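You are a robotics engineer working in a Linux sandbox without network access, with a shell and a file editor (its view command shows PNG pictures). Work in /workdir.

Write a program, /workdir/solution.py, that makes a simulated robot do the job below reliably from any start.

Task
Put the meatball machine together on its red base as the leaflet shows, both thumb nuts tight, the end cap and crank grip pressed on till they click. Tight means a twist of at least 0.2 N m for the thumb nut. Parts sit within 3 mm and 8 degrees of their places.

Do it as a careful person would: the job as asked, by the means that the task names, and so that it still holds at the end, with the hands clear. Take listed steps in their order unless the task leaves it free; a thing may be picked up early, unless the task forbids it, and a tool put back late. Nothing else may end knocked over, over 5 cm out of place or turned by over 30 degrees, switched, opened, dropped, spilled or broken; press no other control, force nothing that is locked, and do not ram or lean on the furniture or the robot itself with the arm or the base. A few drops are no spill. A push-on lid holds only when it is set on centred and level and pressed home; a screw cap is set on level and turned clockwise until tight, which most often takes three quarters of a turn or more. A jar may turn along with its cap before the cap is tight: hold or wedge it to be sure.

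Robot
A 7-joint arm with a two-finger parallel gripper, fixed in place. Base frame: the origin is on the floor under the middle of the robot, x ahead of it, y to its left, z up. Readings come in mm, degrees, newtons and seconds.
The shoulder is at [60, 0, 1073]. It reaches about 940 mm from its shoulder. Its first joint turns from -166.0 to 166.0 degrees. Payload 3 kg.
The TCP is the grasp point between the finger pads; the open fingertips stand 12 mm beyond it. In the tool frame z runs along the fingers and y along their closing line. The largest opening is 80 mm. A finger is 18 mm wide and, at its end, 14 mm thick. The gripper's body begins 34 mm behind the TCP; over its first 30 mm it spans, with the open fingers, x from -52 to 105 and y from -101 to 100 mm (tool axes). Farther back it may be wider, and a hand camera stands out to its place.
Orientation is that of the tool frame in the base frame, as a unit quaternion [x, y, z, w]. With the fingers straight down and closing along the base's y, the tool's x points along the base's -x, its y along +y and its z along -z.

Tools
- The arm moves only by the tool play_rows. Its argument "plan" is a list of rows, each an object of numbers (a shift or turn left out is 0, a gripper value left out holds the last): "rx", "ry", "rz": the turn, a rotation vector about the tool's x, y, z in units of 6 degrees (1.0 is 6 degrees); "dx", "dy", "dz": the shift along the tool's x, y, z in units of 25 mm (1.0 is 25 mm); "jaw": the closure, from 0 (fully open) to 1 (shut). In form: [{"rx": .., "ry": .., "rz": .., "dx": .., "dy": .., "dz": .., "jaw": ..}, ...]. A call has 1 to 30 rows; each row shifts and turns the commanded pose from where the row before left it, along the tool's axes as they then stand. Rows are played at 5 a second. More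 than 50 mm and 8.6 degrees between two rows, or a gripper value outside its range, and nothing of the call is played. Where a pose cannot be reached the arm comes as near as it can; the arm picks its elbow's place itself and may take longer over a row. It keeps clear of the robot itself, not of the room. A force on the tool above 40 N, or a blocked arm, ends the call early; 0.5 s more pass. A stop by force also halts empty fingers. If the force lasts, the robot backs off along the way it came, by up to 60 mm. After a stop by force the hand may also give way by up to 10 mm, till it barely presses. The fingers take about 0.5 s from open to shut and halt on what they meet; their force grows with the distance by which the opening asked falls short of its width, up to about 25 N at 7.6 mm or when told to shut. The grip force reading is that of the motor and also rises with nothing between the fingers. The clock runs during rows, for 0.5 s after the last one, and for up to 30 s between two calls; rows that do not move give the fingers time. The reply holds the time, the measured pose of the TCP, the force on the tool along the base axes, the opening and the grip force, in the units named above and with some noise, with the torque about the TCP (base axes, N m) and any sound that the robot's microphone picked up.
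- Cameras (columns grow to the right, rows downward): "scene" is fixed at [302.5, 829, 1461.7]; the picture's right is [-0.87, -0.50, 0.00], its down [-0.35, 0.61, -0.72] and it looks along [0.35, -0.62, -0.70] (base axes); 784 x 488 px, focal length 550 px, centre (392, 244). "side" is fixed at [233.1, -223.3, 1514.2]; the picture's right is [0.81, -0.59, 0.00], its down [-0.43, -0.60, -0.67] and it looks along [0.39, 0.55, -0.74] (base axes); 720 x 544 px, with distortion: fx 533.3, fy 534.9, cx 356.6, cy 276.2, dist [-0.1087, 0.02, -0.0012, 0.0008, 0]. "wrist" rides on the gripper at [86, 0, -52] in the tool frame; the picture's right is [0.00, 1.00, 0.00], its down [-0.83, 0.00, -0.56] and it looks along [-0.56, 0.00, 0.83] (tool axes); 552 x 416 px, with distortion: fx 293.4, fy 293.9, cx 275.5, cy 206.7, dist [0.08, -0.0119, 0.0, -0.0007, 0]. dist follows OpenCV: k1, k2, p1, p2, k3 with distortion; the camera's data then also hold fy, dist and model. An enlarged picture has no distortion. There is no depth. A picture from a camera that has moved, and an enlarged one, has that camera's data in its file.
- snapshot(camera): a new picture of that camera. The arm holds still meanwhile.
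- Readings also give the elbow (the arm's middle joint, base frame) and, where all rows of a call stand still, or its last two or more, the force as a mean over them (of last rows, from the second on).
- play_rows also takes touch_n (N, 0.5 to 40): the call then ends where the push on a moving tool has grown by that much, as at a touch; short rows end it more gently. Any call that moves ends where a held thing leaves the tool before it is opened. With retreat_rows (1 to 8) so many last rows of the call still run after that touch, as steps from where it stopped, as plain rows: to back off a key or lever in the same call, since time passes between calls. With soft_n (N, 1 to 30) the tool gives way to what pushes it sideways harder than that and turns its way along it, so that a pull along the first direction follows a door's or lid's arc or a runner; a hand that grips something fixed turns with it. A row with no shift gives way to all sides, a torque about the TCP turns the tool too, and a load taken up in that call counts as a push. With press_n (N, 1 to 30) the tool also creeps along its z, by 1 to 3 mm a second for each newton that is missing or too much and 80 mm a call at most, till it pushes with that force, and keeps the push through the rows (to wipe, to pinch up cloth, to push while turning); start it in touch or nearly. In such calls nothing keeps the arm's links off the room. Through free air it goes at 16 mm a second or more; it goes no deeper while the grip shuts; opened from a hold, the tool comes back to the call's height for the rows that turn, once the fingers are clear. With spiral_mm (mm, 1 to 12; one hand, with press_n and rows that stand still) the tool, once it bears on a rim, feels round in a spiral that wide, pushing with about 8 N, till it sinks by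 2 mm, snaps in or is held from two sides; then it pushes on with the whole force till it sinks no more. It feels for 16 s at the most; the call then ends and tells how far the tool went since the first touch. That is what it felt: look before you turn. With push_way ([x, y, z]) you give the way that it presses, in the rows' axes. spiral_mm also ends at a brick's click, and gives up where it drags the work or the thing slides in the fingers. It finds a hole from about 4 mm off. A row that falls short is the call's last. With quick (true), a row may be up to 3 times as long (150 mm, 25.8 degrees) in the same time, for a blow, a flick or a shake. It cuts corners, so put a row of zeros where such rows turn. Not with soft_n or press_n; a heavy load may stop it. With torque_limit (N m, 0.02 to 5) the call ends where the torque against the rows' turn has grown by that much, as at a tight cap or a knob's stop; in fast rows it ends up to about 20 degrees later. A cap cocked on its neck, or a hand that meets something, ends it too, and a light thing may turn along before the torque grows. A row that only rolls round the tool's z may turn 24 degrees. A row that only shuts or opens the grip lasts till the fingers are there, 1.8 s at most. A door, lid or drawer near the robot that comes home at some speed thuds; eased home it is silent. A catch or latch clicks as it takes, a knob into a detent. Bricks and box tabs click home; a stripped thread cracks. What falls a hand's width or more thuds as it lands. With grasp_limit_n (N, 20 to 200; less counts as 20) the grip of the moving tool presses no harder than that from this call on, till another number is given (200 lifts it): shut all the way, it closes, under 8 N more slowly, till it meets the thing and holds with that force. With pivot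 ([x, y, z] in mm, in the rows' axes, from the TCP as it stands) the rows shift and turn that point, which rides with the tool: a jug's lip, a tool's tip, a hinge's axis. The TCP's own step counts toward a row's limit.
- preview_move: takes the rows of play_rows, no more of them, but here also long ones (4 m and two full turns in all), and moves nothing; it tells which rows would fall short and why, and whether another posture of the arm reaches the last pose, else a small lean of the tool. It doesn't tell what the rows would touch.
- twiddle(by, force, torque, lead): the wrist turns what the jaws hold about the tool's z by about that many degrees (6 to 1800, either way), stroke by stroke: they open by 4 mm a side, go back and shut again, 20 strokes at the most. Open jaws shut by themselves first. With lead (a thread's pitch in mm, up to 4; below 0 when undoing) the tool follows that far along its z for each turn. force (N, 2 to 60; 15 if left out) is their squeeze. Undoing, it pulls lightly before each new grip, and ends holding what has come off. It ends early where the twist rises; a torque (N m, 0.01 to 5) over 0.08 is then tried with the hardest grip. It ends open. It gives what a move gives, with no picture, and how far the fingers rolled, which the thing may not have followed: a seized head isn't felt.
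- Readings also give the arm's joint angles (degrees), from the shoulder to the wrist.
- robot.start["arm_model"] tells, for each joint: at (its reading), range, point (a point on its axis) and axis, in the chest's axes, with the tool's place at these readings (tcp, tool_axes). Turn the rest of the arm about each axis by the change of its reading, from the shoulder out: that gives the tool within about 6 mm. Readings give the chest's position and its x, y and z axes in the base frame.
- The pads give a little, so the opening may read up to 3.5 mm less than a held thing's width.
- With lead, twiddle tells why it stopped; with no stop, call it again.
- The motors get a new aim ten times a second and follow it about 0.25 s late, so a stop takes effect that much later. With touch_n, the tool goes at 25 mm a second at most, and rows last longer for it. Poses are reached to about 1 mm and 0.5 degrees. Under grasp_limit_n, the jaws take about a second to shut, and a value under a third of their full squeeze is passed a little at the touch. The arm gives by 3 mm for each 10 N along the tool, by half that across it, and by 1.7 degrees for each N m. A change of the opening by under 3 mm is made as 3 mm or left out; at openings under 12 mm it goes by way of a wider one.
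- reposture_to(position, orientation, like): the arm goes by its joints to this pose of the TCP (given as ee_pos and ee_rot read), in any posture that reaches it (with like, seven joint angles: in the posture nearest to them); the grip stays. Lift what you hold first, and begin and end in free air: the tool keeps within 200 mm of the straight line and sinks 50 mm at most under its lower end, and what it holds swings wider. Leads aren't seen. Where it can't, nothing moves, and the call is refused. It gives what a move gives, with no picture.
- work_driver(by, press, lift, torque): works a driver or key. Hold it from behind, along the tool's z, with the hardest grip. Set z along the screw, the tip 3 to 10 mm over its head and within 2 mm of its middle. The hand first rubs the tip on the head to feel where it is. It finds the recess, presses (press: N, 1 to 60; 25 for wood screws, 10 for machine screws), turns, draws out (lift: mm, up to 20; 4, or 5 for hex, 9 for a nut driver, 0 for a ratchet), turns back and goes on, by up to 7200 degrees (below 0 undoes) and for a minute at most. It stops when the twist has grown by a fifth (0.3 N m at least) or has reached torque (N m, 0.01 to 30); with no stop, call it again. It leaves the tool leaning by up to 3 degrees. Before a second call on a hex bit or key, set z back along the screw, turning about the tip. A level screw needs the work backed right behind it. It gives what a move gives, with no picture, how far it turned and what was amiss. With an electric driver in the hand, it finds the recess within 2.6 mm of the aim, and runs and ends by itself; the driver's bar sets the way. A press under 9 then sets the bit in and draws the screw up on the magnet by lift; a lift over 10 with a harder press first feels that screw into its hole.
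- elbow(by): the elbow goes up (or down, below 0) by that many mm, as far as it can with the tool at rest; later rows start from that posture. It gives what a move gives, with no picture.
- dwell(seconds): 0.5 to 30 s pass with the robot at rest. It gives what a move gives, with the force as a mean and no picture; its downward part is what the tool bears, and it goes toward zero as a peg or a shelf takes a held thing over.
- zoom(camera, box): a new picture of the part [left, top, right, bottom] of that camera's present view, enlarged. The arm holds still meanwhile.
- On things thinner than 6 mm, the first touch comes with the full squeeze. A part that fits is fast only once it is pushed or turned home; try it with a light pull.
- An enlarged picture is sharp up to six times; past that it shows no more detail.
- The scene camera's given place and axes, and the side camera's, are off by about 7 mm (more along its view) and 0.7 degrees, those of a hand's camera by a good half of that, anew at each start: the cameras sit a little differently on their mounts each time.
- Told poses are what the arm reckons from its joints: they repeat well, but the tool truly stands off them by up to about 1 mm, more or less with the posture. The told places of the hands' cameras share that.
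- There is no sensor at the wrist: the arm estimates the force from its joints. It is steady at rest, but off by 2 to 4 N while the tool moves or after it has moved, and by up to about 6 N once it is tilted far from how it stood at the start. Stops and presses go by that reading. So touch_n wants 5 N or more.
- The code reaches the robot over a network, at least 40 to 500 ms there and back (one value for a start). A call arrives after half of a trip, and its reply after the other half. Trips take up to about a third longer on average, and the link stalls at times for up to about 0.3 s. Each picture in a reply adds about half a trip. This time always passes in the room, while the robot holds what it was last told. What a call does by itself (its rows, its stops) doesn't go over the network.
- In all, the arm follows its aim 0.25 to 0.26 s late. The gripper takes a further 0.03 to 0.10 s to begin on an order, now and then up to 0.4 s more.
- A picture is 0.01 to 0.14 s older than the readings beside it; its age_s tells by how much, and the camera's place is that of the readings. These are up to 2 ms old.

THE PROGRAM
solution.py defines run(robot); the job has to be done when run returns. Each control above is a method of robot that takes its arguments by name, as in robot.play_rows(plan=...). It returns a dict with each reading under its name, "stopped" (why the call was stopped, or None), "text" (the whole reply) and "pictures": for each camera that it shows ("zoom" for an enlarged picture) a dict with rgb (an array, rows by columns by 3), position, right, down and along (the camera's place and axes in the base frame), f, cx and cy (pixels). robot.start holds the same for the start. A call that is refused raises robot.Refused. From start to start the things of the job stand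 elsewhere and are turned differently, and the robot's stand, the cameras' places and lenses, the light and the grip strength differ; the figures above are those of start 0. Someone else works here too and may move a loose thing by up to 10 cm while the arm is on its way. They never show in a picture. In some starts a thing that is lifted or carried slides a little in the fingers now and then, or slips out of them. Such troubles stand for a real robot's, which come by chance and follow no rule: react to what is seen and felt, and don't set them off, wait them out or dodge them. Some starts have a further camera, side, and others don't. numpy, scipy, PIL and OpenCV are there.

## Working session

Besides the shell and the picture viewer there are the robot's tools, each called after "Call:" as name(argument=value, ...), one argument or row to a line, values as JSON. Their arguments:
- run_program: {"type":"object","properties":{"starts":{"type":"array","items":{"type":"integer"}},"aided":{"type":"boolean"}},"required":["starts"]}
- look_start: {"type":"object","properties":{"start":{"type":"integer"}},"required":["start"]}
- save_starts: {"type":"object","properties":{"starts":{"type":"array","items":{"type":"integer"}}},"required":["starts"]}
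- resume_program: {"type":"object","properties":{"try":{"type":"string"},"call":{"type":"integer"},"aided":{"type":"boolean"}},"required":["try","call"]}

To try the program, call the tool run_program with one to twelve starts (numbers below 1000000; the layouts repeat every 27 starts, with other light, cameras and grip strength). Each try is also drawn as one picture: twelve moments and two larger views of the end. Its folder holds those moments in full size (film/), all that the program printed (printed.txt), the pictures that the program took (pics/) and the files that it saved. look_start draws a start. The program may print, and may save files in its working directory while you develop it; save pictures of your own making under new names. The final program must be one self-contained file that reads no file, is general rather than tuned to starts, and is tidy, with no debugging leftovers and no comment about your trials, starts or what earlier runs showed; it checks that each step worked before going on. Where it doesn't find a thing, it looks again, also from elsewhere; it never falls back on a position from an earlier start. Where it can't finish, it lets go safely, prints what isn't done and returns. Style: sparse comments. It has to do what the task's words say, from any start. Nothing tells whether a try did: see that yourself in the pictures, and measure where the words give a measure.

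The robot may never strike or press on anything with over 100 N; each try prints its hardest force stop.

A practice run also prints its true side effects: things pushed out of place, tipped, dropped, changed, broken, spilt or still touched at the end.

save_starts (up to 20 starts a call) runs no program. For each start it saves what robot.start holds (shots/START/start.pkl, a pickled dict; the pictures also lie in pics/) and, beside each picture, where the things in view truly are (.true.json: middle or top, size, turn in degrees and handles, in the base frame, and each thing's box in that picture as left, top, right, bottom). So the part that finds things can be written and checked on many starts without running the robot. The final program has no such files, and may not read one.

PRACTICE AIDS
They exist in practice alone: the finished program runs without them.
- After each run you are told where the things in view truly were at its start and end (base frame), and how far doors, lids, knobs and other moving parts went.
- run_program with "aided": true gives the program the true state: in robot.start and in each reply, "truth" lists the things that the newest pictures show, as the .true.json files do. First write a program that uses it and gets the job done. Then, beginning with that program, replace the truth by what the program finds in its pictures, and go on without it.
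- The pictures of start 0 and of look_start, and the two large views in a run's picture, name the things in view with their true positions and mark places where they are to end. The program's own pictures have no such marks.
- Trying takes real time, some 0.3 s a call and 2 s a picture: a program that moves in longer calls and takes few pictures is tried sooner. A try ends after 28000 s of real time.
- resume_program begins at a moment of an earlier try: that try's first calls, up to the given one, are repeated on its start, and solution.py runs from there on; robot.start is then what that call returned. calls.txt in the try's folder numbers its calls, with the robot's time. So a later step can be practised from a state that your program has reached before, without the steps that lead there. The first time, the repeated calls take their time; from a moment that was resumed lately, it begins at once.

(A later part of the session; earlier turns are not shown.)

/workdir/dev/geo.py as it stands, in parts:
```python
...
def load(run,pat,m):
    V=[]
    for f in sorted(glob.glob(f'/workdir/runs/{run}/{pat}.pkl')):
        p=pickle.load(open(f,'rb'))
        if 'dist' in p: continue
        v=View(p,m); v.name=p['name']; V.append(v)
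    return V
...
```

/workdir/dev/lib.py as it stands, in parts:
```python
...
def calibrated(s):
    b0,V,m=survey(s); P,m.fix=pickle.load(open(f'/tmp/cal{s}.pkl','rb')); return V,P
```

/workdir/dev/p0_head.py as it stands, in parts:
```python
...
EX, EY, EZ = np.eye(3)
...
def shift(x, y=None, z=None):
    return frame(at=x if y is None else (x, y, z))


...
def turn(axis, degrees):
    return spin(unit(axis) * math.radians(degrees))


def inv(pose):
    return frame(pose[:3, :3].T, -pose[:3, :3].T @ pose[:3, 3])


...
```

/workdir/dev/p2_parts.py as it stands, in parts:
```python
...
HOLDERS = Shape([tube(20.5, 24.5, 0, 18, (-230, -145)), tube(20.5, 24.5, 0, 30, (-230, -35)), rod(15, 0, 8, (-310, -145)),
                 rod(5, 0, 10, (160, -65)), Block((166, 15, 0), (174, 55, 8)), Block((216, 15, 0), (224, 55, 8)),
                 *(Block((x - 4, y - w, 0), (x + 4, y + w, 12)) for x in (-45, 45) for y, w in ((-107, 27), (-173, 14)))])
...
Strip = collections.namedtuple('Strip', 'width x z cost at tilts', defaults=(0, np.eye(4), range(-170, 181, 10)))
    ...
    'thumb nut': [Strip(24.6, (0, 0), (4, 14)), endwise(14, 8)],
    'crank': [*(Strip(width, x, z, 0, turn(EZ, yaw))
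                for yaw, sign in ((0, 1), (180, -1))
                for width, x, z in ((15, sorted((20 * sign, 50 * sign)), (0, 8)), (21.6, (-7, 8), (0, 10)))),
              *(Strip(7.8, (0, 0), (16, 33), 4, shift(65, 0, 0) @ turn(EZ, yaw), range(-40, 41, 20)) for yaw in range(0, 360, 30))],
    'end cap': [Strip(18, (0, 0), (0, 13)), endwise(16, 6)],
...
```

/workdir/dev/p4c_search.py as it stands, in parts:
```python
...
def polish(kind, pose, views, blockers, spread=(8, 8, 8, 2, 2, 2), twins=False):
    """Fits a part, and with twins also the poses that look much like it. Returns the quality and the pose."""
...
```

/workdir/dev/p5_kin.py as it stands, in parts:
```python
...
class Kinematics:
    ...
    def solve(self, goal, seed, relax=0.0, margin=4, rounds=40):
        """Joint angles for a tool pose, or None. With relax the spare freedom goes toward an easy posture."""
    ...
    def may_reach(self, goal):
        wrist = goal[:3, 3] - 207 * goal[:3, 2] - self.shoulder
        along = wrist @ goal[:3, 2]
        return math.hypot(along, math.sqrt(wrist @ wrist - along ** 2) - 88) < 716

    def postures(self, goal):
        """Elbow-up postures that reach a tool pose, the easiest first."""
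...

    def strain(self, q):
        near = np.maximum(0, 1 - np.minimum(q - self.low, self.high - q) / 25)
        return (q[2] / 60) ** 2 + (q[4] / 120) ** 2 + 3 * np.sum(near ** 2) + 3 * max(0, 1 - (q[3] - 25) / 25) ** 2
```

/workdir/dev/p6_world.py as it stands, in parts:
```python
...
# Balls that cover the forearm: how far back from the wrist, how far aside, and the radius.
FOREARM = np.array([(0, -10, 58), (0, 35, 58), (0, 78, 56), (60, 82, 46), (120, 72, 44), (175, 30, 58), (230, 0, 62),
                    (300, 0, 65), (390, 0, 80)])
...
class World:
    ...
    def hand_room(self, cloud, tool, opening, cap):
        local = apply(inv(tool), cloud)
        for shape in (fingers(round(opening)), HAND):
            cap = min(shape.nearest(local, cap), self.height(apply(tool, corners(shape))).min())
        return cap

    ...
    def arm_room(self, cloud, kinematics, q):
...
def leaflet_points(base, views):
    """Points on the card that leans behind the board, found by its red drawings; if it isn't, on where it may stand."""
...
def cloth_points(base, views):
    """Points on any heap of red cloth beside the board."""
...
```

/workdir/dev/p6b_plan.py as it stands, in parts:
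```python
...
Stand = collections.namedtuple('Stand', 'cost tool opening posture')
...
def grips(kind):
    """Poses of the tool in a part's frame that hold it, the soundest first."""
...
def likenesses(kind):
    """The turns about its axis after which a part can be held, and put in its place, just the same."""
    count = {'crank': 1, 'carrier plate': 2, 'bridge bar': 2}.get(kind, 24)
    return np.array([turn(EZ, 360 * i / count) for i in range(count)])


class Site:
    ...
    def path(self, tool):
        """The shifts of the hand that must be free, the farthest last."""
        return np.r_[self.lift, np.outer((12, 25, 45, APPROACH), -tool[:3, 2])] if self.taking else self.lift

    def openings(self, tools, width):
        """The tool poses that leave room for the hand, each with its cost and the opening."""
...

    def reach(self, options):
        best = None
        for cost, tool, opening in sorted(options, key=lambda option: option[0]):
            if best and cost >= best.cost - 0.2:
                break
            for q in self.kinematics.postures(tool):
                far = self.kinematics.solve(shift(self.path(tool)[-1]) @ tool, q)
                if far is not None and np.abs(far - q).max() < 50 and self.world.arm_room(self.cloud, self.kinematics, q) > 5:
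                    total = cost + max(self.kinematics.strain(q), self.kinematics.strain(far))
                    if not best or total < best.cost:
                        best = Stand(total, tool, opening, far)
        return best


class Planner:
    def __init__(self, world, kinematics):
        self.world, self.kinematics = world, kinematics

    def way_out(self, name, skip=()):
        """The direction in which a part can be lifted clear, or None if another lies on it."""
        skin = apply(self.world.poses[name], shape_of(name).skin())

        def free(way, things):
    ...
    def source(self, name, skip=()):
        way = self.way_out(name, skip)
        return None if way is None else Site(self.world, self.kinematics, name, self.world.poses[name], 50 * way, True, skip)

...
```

View /tmp/a.png

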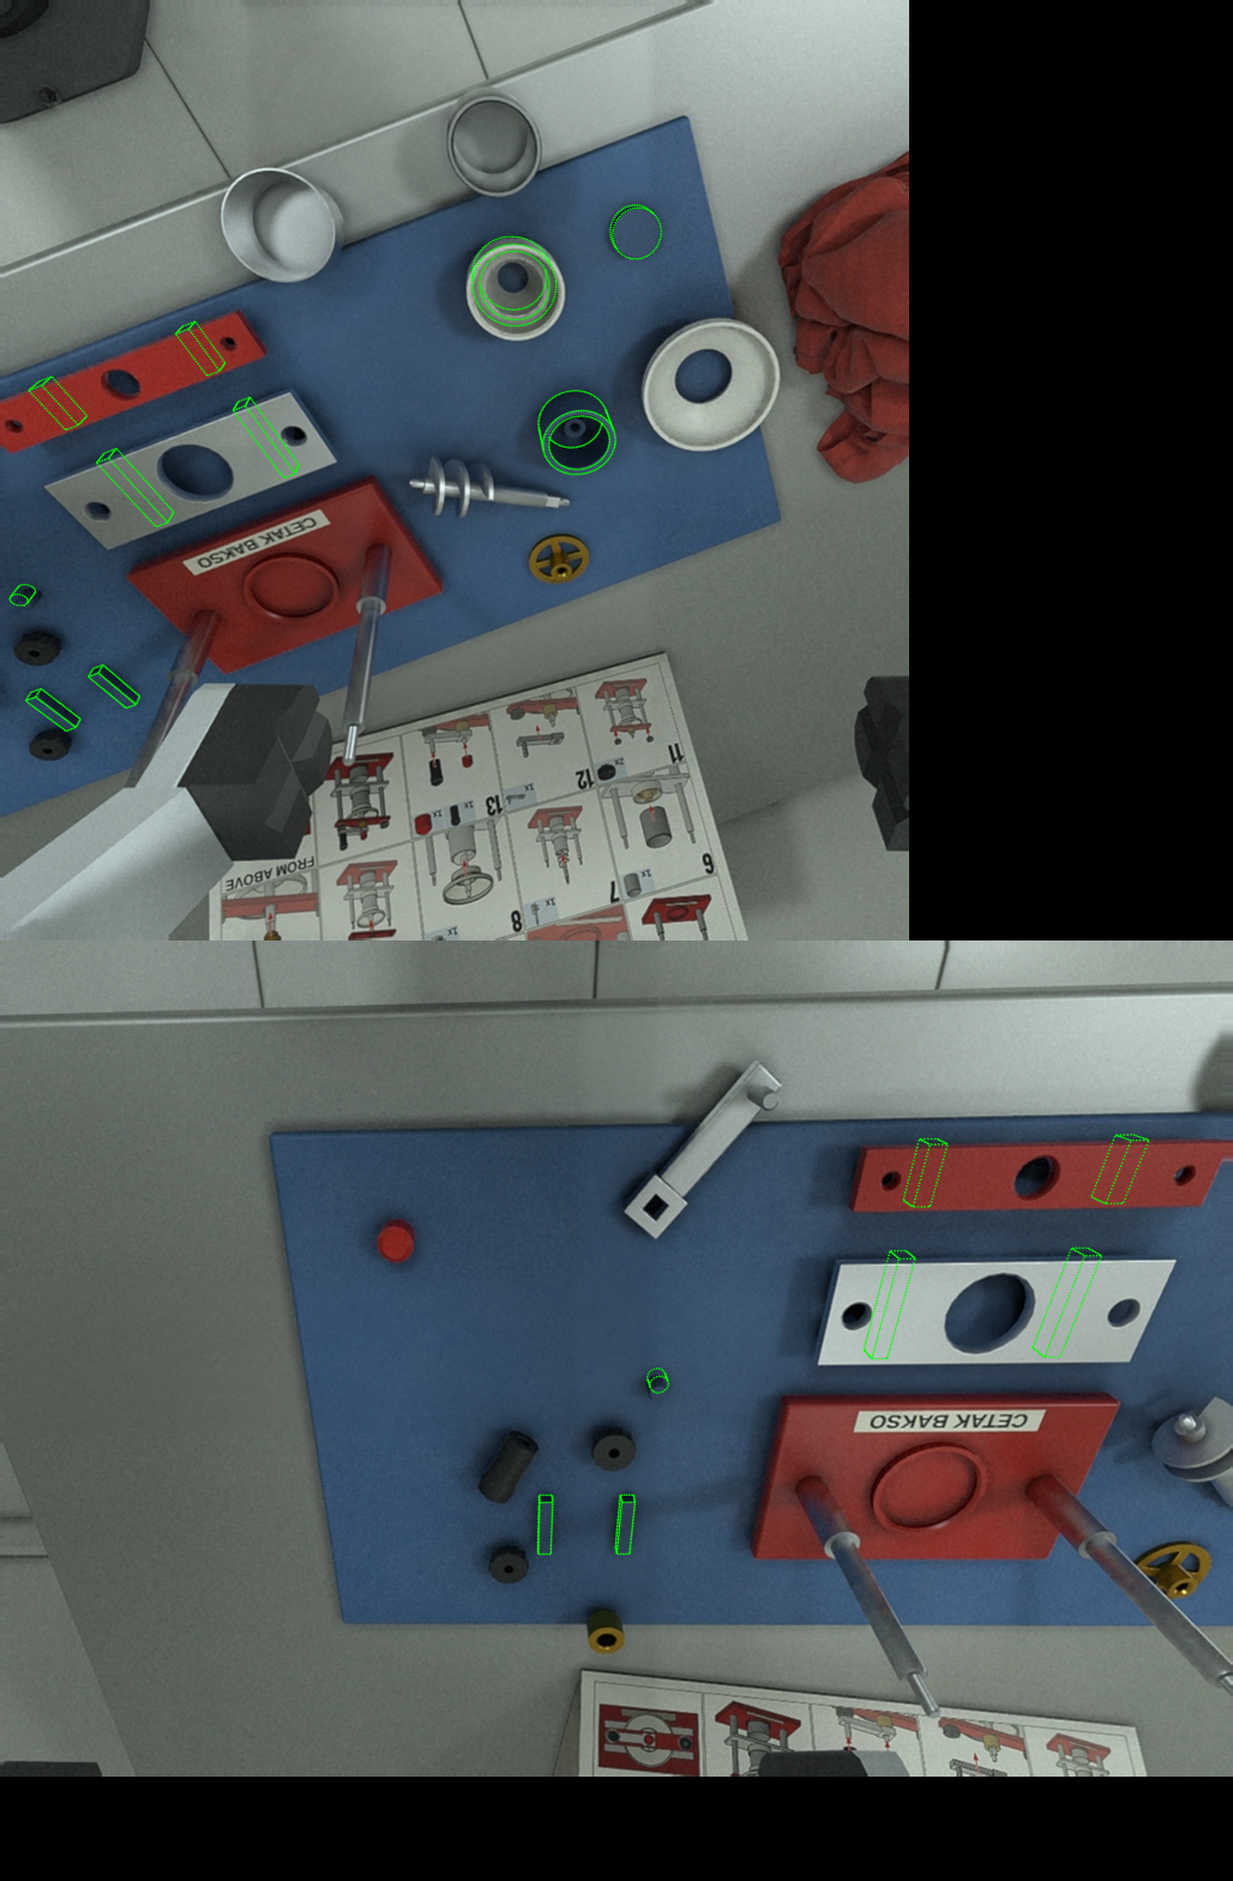

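```bash
cd /workdir/dev; sed -i 's/rod(5, 0, 10, (160, -65))/rod(5, 0, 10, (160, -60))/' p2_parts.py
python3 - <<'E'
exec(open('/workdir/dev/lib.py').read())
for s in range(14):
    V,P=calibrated(s); F=pickle.load(open(f'/tmp/found{s}.pkl','rb'))
    F['crank']=polish('crank',shift(0,0,2)@F['crank'],V[:6],[])[1]; print((inv(P[0])@F['crank'])[2,3].round(1),end=' ')
    pickle.dump(F,open(f'/tmp/found{s}.pkl','wb'))
E
cat > t.py <<'E'
from lib import *
def setup(s,n):
    V,P=calibrated(s); b=P[0]; w=World(b); w.poses=pickle.load(open(f'/tmp/found{s}.pkl','rb')); w.clutter=np.r_[cloth_points(b,V[:6]),leaflet_points(b,V[:6])]
    K=Kinematics(pickle.load(open(f'/workdir/shots/{s}/start.pkl','rb'))); pl=Planner(w,K)
    return w,K,pl,b
for s,n in ((3,'crank'),(4,'catch cup'),(1,'feed spindle')):
    w,K,pl,b=setup(s,n); src=pl.source(n); print(s,n,len(grips(n)),src is not None)
    R=[]
    for g in grips(n):
        for tool in w.poses[n]@likenesses(n)@g.pose:
            if tool[2,2]>-.15 or not K.may_reach(tool): continue
            op=min(80,max(13,round(g.width+6)))
            room=w.hand_room(src.cloud,tool,op,10)
            if room>-6: R.append((room,g,tool))
    print(len(R),sum(r[0]>1 for r in R))
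    O=[]
    for room,g,tool in sorted(R,key=lambda r:-r[0])[:150]:
        Q=K.postures(tool)
        if not Q: continue
        T=inv(b)@tool; ar=w.arm_room(src.cloud,K,Q[0]); far=K.solve(shift(src.path(tool)[-1])@tool,Q[0])
        O.append((min(room,ar),'  room %.1f w%.0f'%(room,g.width),T[:3,3],'z',T[:3,2],'x',T[:3,0],Q[0].round(),'arm %.0f'%ar,len(list(src.openings(tool[None],g.width))),far is not None))
    for o in sorted(O,key=lambda o:-o[0])[:6]: print(*o[1:])
E
time python3 t.py
```

```text
-0.7 -0.6 -0.7 -0.8 6.9 -1.2 -1.3 -0.7 8.7 -0.9 -0.3 -0.9 -1.1 -1.2 3 crank 5525 True
106 68
  room 10.0 w8 [ -3.71 107.52  39.54] z [ 0.  0. -1.] x [-0.69  0.72 -0.  ] [  53.   62.   12.   63.  -13.   56. -203.] arm 5 1 True
  room 7.3 w8 [ -3.71 107.52  39.54] z [ 0.  0. -1.] x [-0.24  0.97  0.  ] [  61.   62.   -0.   64.   -0.   55. -178.] arm 2 1 True
  room 10.0 w8 [ -3.71 107.52  39.54] z [ 0.  0. -1.] x [-0.72 -0.69 -0.  ] [61. 62. -0. 64. -0. 55. 62.] arm 2 1 True
  room 6.8 w8 [ -3.71 107.52  39.54] z [ 0.  0. -1.] x [0.28 0.96 0.  ] [  61.   62.   -0.   64.   -0.   55. -148.] arm 2 1 True
  room 10.0 w8 [ -3.71 107.52  39.54] z [ 0.  0. -1.] x [-0.28 -0.96 -0.  ] [61. 62. -0. 64. -0. 55. 32.] arm 2 1 True
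  room 10.0 w8 [ -3.71 107.52  39.54] z [ 0.  0. -1.] x [0.72 0.69 0.  ] [  61.   62.   -0.   64.   -0.   55. -118.] arm 2 1 True
4 catch cup 718 True
181 73
  room 10.0 w4 [-48.14 109.55  40.33] z [-0.09  0.35 -0.93] x [-0.23  0.9   0.36] [  23.   67.   -1.   61.   -3.   32. -170.] arm 2 1 True
  room 10.0 w4 [-48.15 109.62  35.66] z [-0.09  0.35 -0.93] x [-0.23  0.9   0.36] [  23.   67.   -1.   60.   -3.   32. -170.] arm 1 1 True
  room 10.0 w4 [-48.17 109.7   31.  ] z [-0.09  0.35 -0.93] x [-0.23  0.9   0.36] [  23.   68.   -1.   60.   -3.   31. -170.] arm 0 3 True
  room 9.5 w4 [-48.18 109.78  26.33] z [-0.09  0.35 -0.93] x [-0.23  0.9   0.36] [  23.   69.   -1.   59.   -3.   31. -170.] arm -0 3 True
  room 6.8 w56 [-73.44 103.05  40.3 ] z [-0.17  0.31 -0.93] x [-0.46  0.81  0.36] [  23.   68.    1.   59.    2.   33. -188.] arm -1 0 True
  room 6.8 w56 [-73.44 103.05  40.3 ] z [-0.17  0.31 -0.93] x [ 0.46 -0.81 -0.36] [23. 68.  1. 59.  2. 33. -8.] arm -1 0 True
1 feed spindle 2390 True
37 1
  room -5.4 w47 [-139.76  143.1    13.86] z [-0.48  0.5  -0.73] x [-0.34  0.66  0.67] [  58.   81.   25.   53.   -7.    9. -196.] arm -22 0 True
  room -5.9 w47 [-140.74  143.67   10.68] z [-0.48  0.5  -0.73] x [-0.34  0.66  0.67] [  58.   82.   25.   52.   -7.    9. -197.] arm -23 0 True
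  room -4.8 w47 [-140.93  144.7    13.61] z [-0.48  0.5  -0.73] x [-0.34  0.66  0.67] [  58.   82.   25.   52.   -7.   10. -197.] arm -24 0 True
  room -4.7 w47 [-141.12  145.74   16.55] z [-0.48  0.5  -0.73] x [-0.34  0.66  0.67] [  58.   82.   25.   52.   -6.   10. -197.] arm -25 0 True
  room -4.3 w51 [-141.44  139.78   13.16] z [-0.3   0.44 -0.85] x [-0.01  0.88  0.47] [  70.   79.    3.   48.    5.   22. -164.] arm -37 0 True
  room -3.1 w51 [-141.92  141.6    12.47] z [-0.3   0.44 -0.85] x [-0.01  0.88  0.47] [  70.   79.    3.   46.    5.   22. -164.] arm -38 0 True
real	0m23.208s
user	0m23.568s
sys	0m0.538s
```

```bash
cd /workdir/dev; python3 - <<'E'
s=open('p5_kin.py').read()
s=s.replace('''    def strain(self, q):''','''    def swivels(self, goal, q):
        """Other postures for the same tool pose, with the elbow ever farther to either side."""
        ends = {1: q, -1: q}
        for _, side in itertools.product(range(5), ends):
            if ends[side] is not None:
                ends[side] = self.solve(goal, ends[side] + (0, 0, 22 * side, 0, 0, 0, 0))
                if ends[side] is not None:
                    yield ends[side]

    def strain(self, q):''')
open('p5_kin.py','w').write(s)
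s=open('p6_world.py').read()
s=s.replace("[(0, -10, 58), (0, 35, 58), (0, 78, 56),","[(0, -8, 54), (0, 35, 54), (0, 78, 56),")
open('p6_world.py','w').write(s)
s=open('p2_parts.py').read()
s=s.replace("range(-40, 41, 20)) for yaw in range(0, 360, 30))","range(-100, 101, 20)) for yaw in range(0, 360, 45))")
s=s.replace("*(Strip(width, x, z, 0, turn(EZ, yaw))","*(Strip(width, x, z, 0, turn(EZ, yaw), range(-60, 61, 10))")
open('p2_parts.py','w').write(s)
s=open('p6b_plan.py').read()
a=s.index("    def reach(self"); b=s.index("class Planner")
s=s[:a]+'''    def reach(self, options):
        arm, best = self.kinematics, None
        for cost, tool, opening in sorted(options, key=lambda option: option[0]):
            if best and cost >= best.cost - 0.2:
                break
            for first in arm.postures(tool):
                for q in itertools.chain([first], arm.swivels(tool, first)):
                    room = self.world.arm_room(self.cloud, arm, q)
                    far = arm.solve(shift(self.path(tool)[-1]) @ tool, q) if room > 5 else None
                    if far is not None and np.abs(far - q).max() < 50 and self.world.arm_room(self.cloud, arm, (q + far) / 2) > 5:
                        total = cost + max(arm.strain(q), arm.strain(far)) + max(0, 25 - room) / 8
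                        if not best or total < best.cost:
                            best = Stand(total, tool, opening, far)
                    if room > 20:
                        break
        return best


'''+s[b:]
open('p6b_plan.py','w').write(s)
E
export OMP_NUM_THREADS=1 OPENBLAS_NUM_THREADS=1; (timeout 570 python3 t_plan.py 4 2 12 13 > /tmp/o1 2>&1 & timeout 570 python3 t_plan.py 3 7 11 9 1 > /tmp/o2 2>&1; wait); cat /tmp/o1 /tmp/o2
```

```text
4:{'catch cup': 7.8}(7s) ASIDE-cup 7.5/t20w4 cup 0.7/t0 plat 2.2/t0 nozz 1.6/t0 plat 4.1/t0* barr 0.6/t0 spin 5.9/t50 hopp 4.4/t40 bar 2.1/t10 bush 1.0/t0 1 1.4/t0 2 1.2/t0 cran 3.3/t10 cap 1.3/t0 grip 4.7/t40
2:{}(2s) cup 0.7/t0 plat 2.5/t0 nozz 1.6/t0 ASIDE-spin 3.4/t110 plat 4.1/t0 barr 0.5/t0 spin 7.5/t80 hopp 4.4/t40 bar 2.2/t10 bush 1.0/t0 1 1.2/t0 2 1.2/t0 cran 4.9/t30 cap 1.5/t0 grip 4.1/t40
12:{'crank': 6.8, 'feed spindle': 11.5}(3s) EARLY ASIDE-cran 4.3/t0 cup 0.7/t0 plat 2.2/t0 nozz 1.6/t0 plat 3.9/t10 barr 0.5/t0 ASIDE-spin 10.8/t120w39.2 spin 7.9/t80 hopp 4.4/t40 bar 2.2/t10 bush 1.4/t10 1 1.2/t0 2 1.2/t0 cran 2.0/t0 cap 1.4/t0 grip 5.3/t60
13:{'carrier plate': inf}(11s) cup 0.7/t0 ASIDE-spin 4.8/t70 plat 2.2/t0 nozz 1.6/t0 plat 4.0/t0 barr 0.5/t0 spin 7.1/t70 hopp 4.4/t40 bar 2.3/t10 bush 3.2/t10 1 1.3/t0 2 1.2/t0 cran 2.7/t0 cap 1.3/t0 grip 5.7/t70(17s)
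3:{'crank': inf}(8s) EARLY ASIDE-cran 7.9/t0w7.8 cup 0.7/t0 plat 2.2/t0 nozz 2.0/t0 plat 3.2/t0 barr 0.6/t0 ASIDE-spin 6.3/t120 spin 7.0/t70 hopp 4.4/t40 bar 2.1/t10 bush 1.8/t20 1 1.2/t0 2 1.2/t0 cran 2.0/t0 cap 1.4/t0 grip 4.5/t50
7:{'crank': inf}(1s) cup 0.7/t0 plat 2.2/t0 nozz 1.6/t0 plat 4.0/t0 barr 0.5/t0 ASIDE-spin 8.2/t130 spin 7.1/t80 hopp 4.5/t40 bar 2.2/t10 bush 1.0/t0 1 1.4/t0 2 1.2/t0 [crank NONE] cap 1.5/t0 grip 3.6/t40
11:{'crank': inf}(8s) EARLY ASIDE-cran 8.9/t0w7.8 cup 0.7/t0 plat 2.4/t0 nozz 1.6/t0 plat 4.1/t0 barr 1.0/t10 ASIDE-spin 3.3/t100 spin 6.4/t70 hopp 4.4/t40 bar 2.1/t10 bush 2.2/t30 1 1.8/t10 2 1.2/t0 cran 2.1/t0 cap 1.4/t0 grip 3.9/t50
9:{}(3s) cup 1.0/t0 plat 2.2/t0 nozz 1.6/t0 plat 4.1/t0 barr 0.5/t0 spin 1.4/t0 hopp 4.3/t40 bar 2.2/t10 bush 1.8/t20 1 1.2/t0 2 1.2/t0 cran 2.8/t0 cap 1.9/t10 ASIDE-grip 8.1/t130 grip 4.5/t70(40s)
1:{'feed spindle': inf}(2s) cup 0.8/t0 plat 2.2/t0 nozz 3.0/t10 plat 4.2/t0 barr 0.5/t0 [feed spindle NONE] hopp 4.4/t40 bar 2.1/t10 bush 1.0/t0 1 1.2/t0 2 1.2/t0 cran 2.8/t0 cap 1.7/t0 grip 4.9/t40
```

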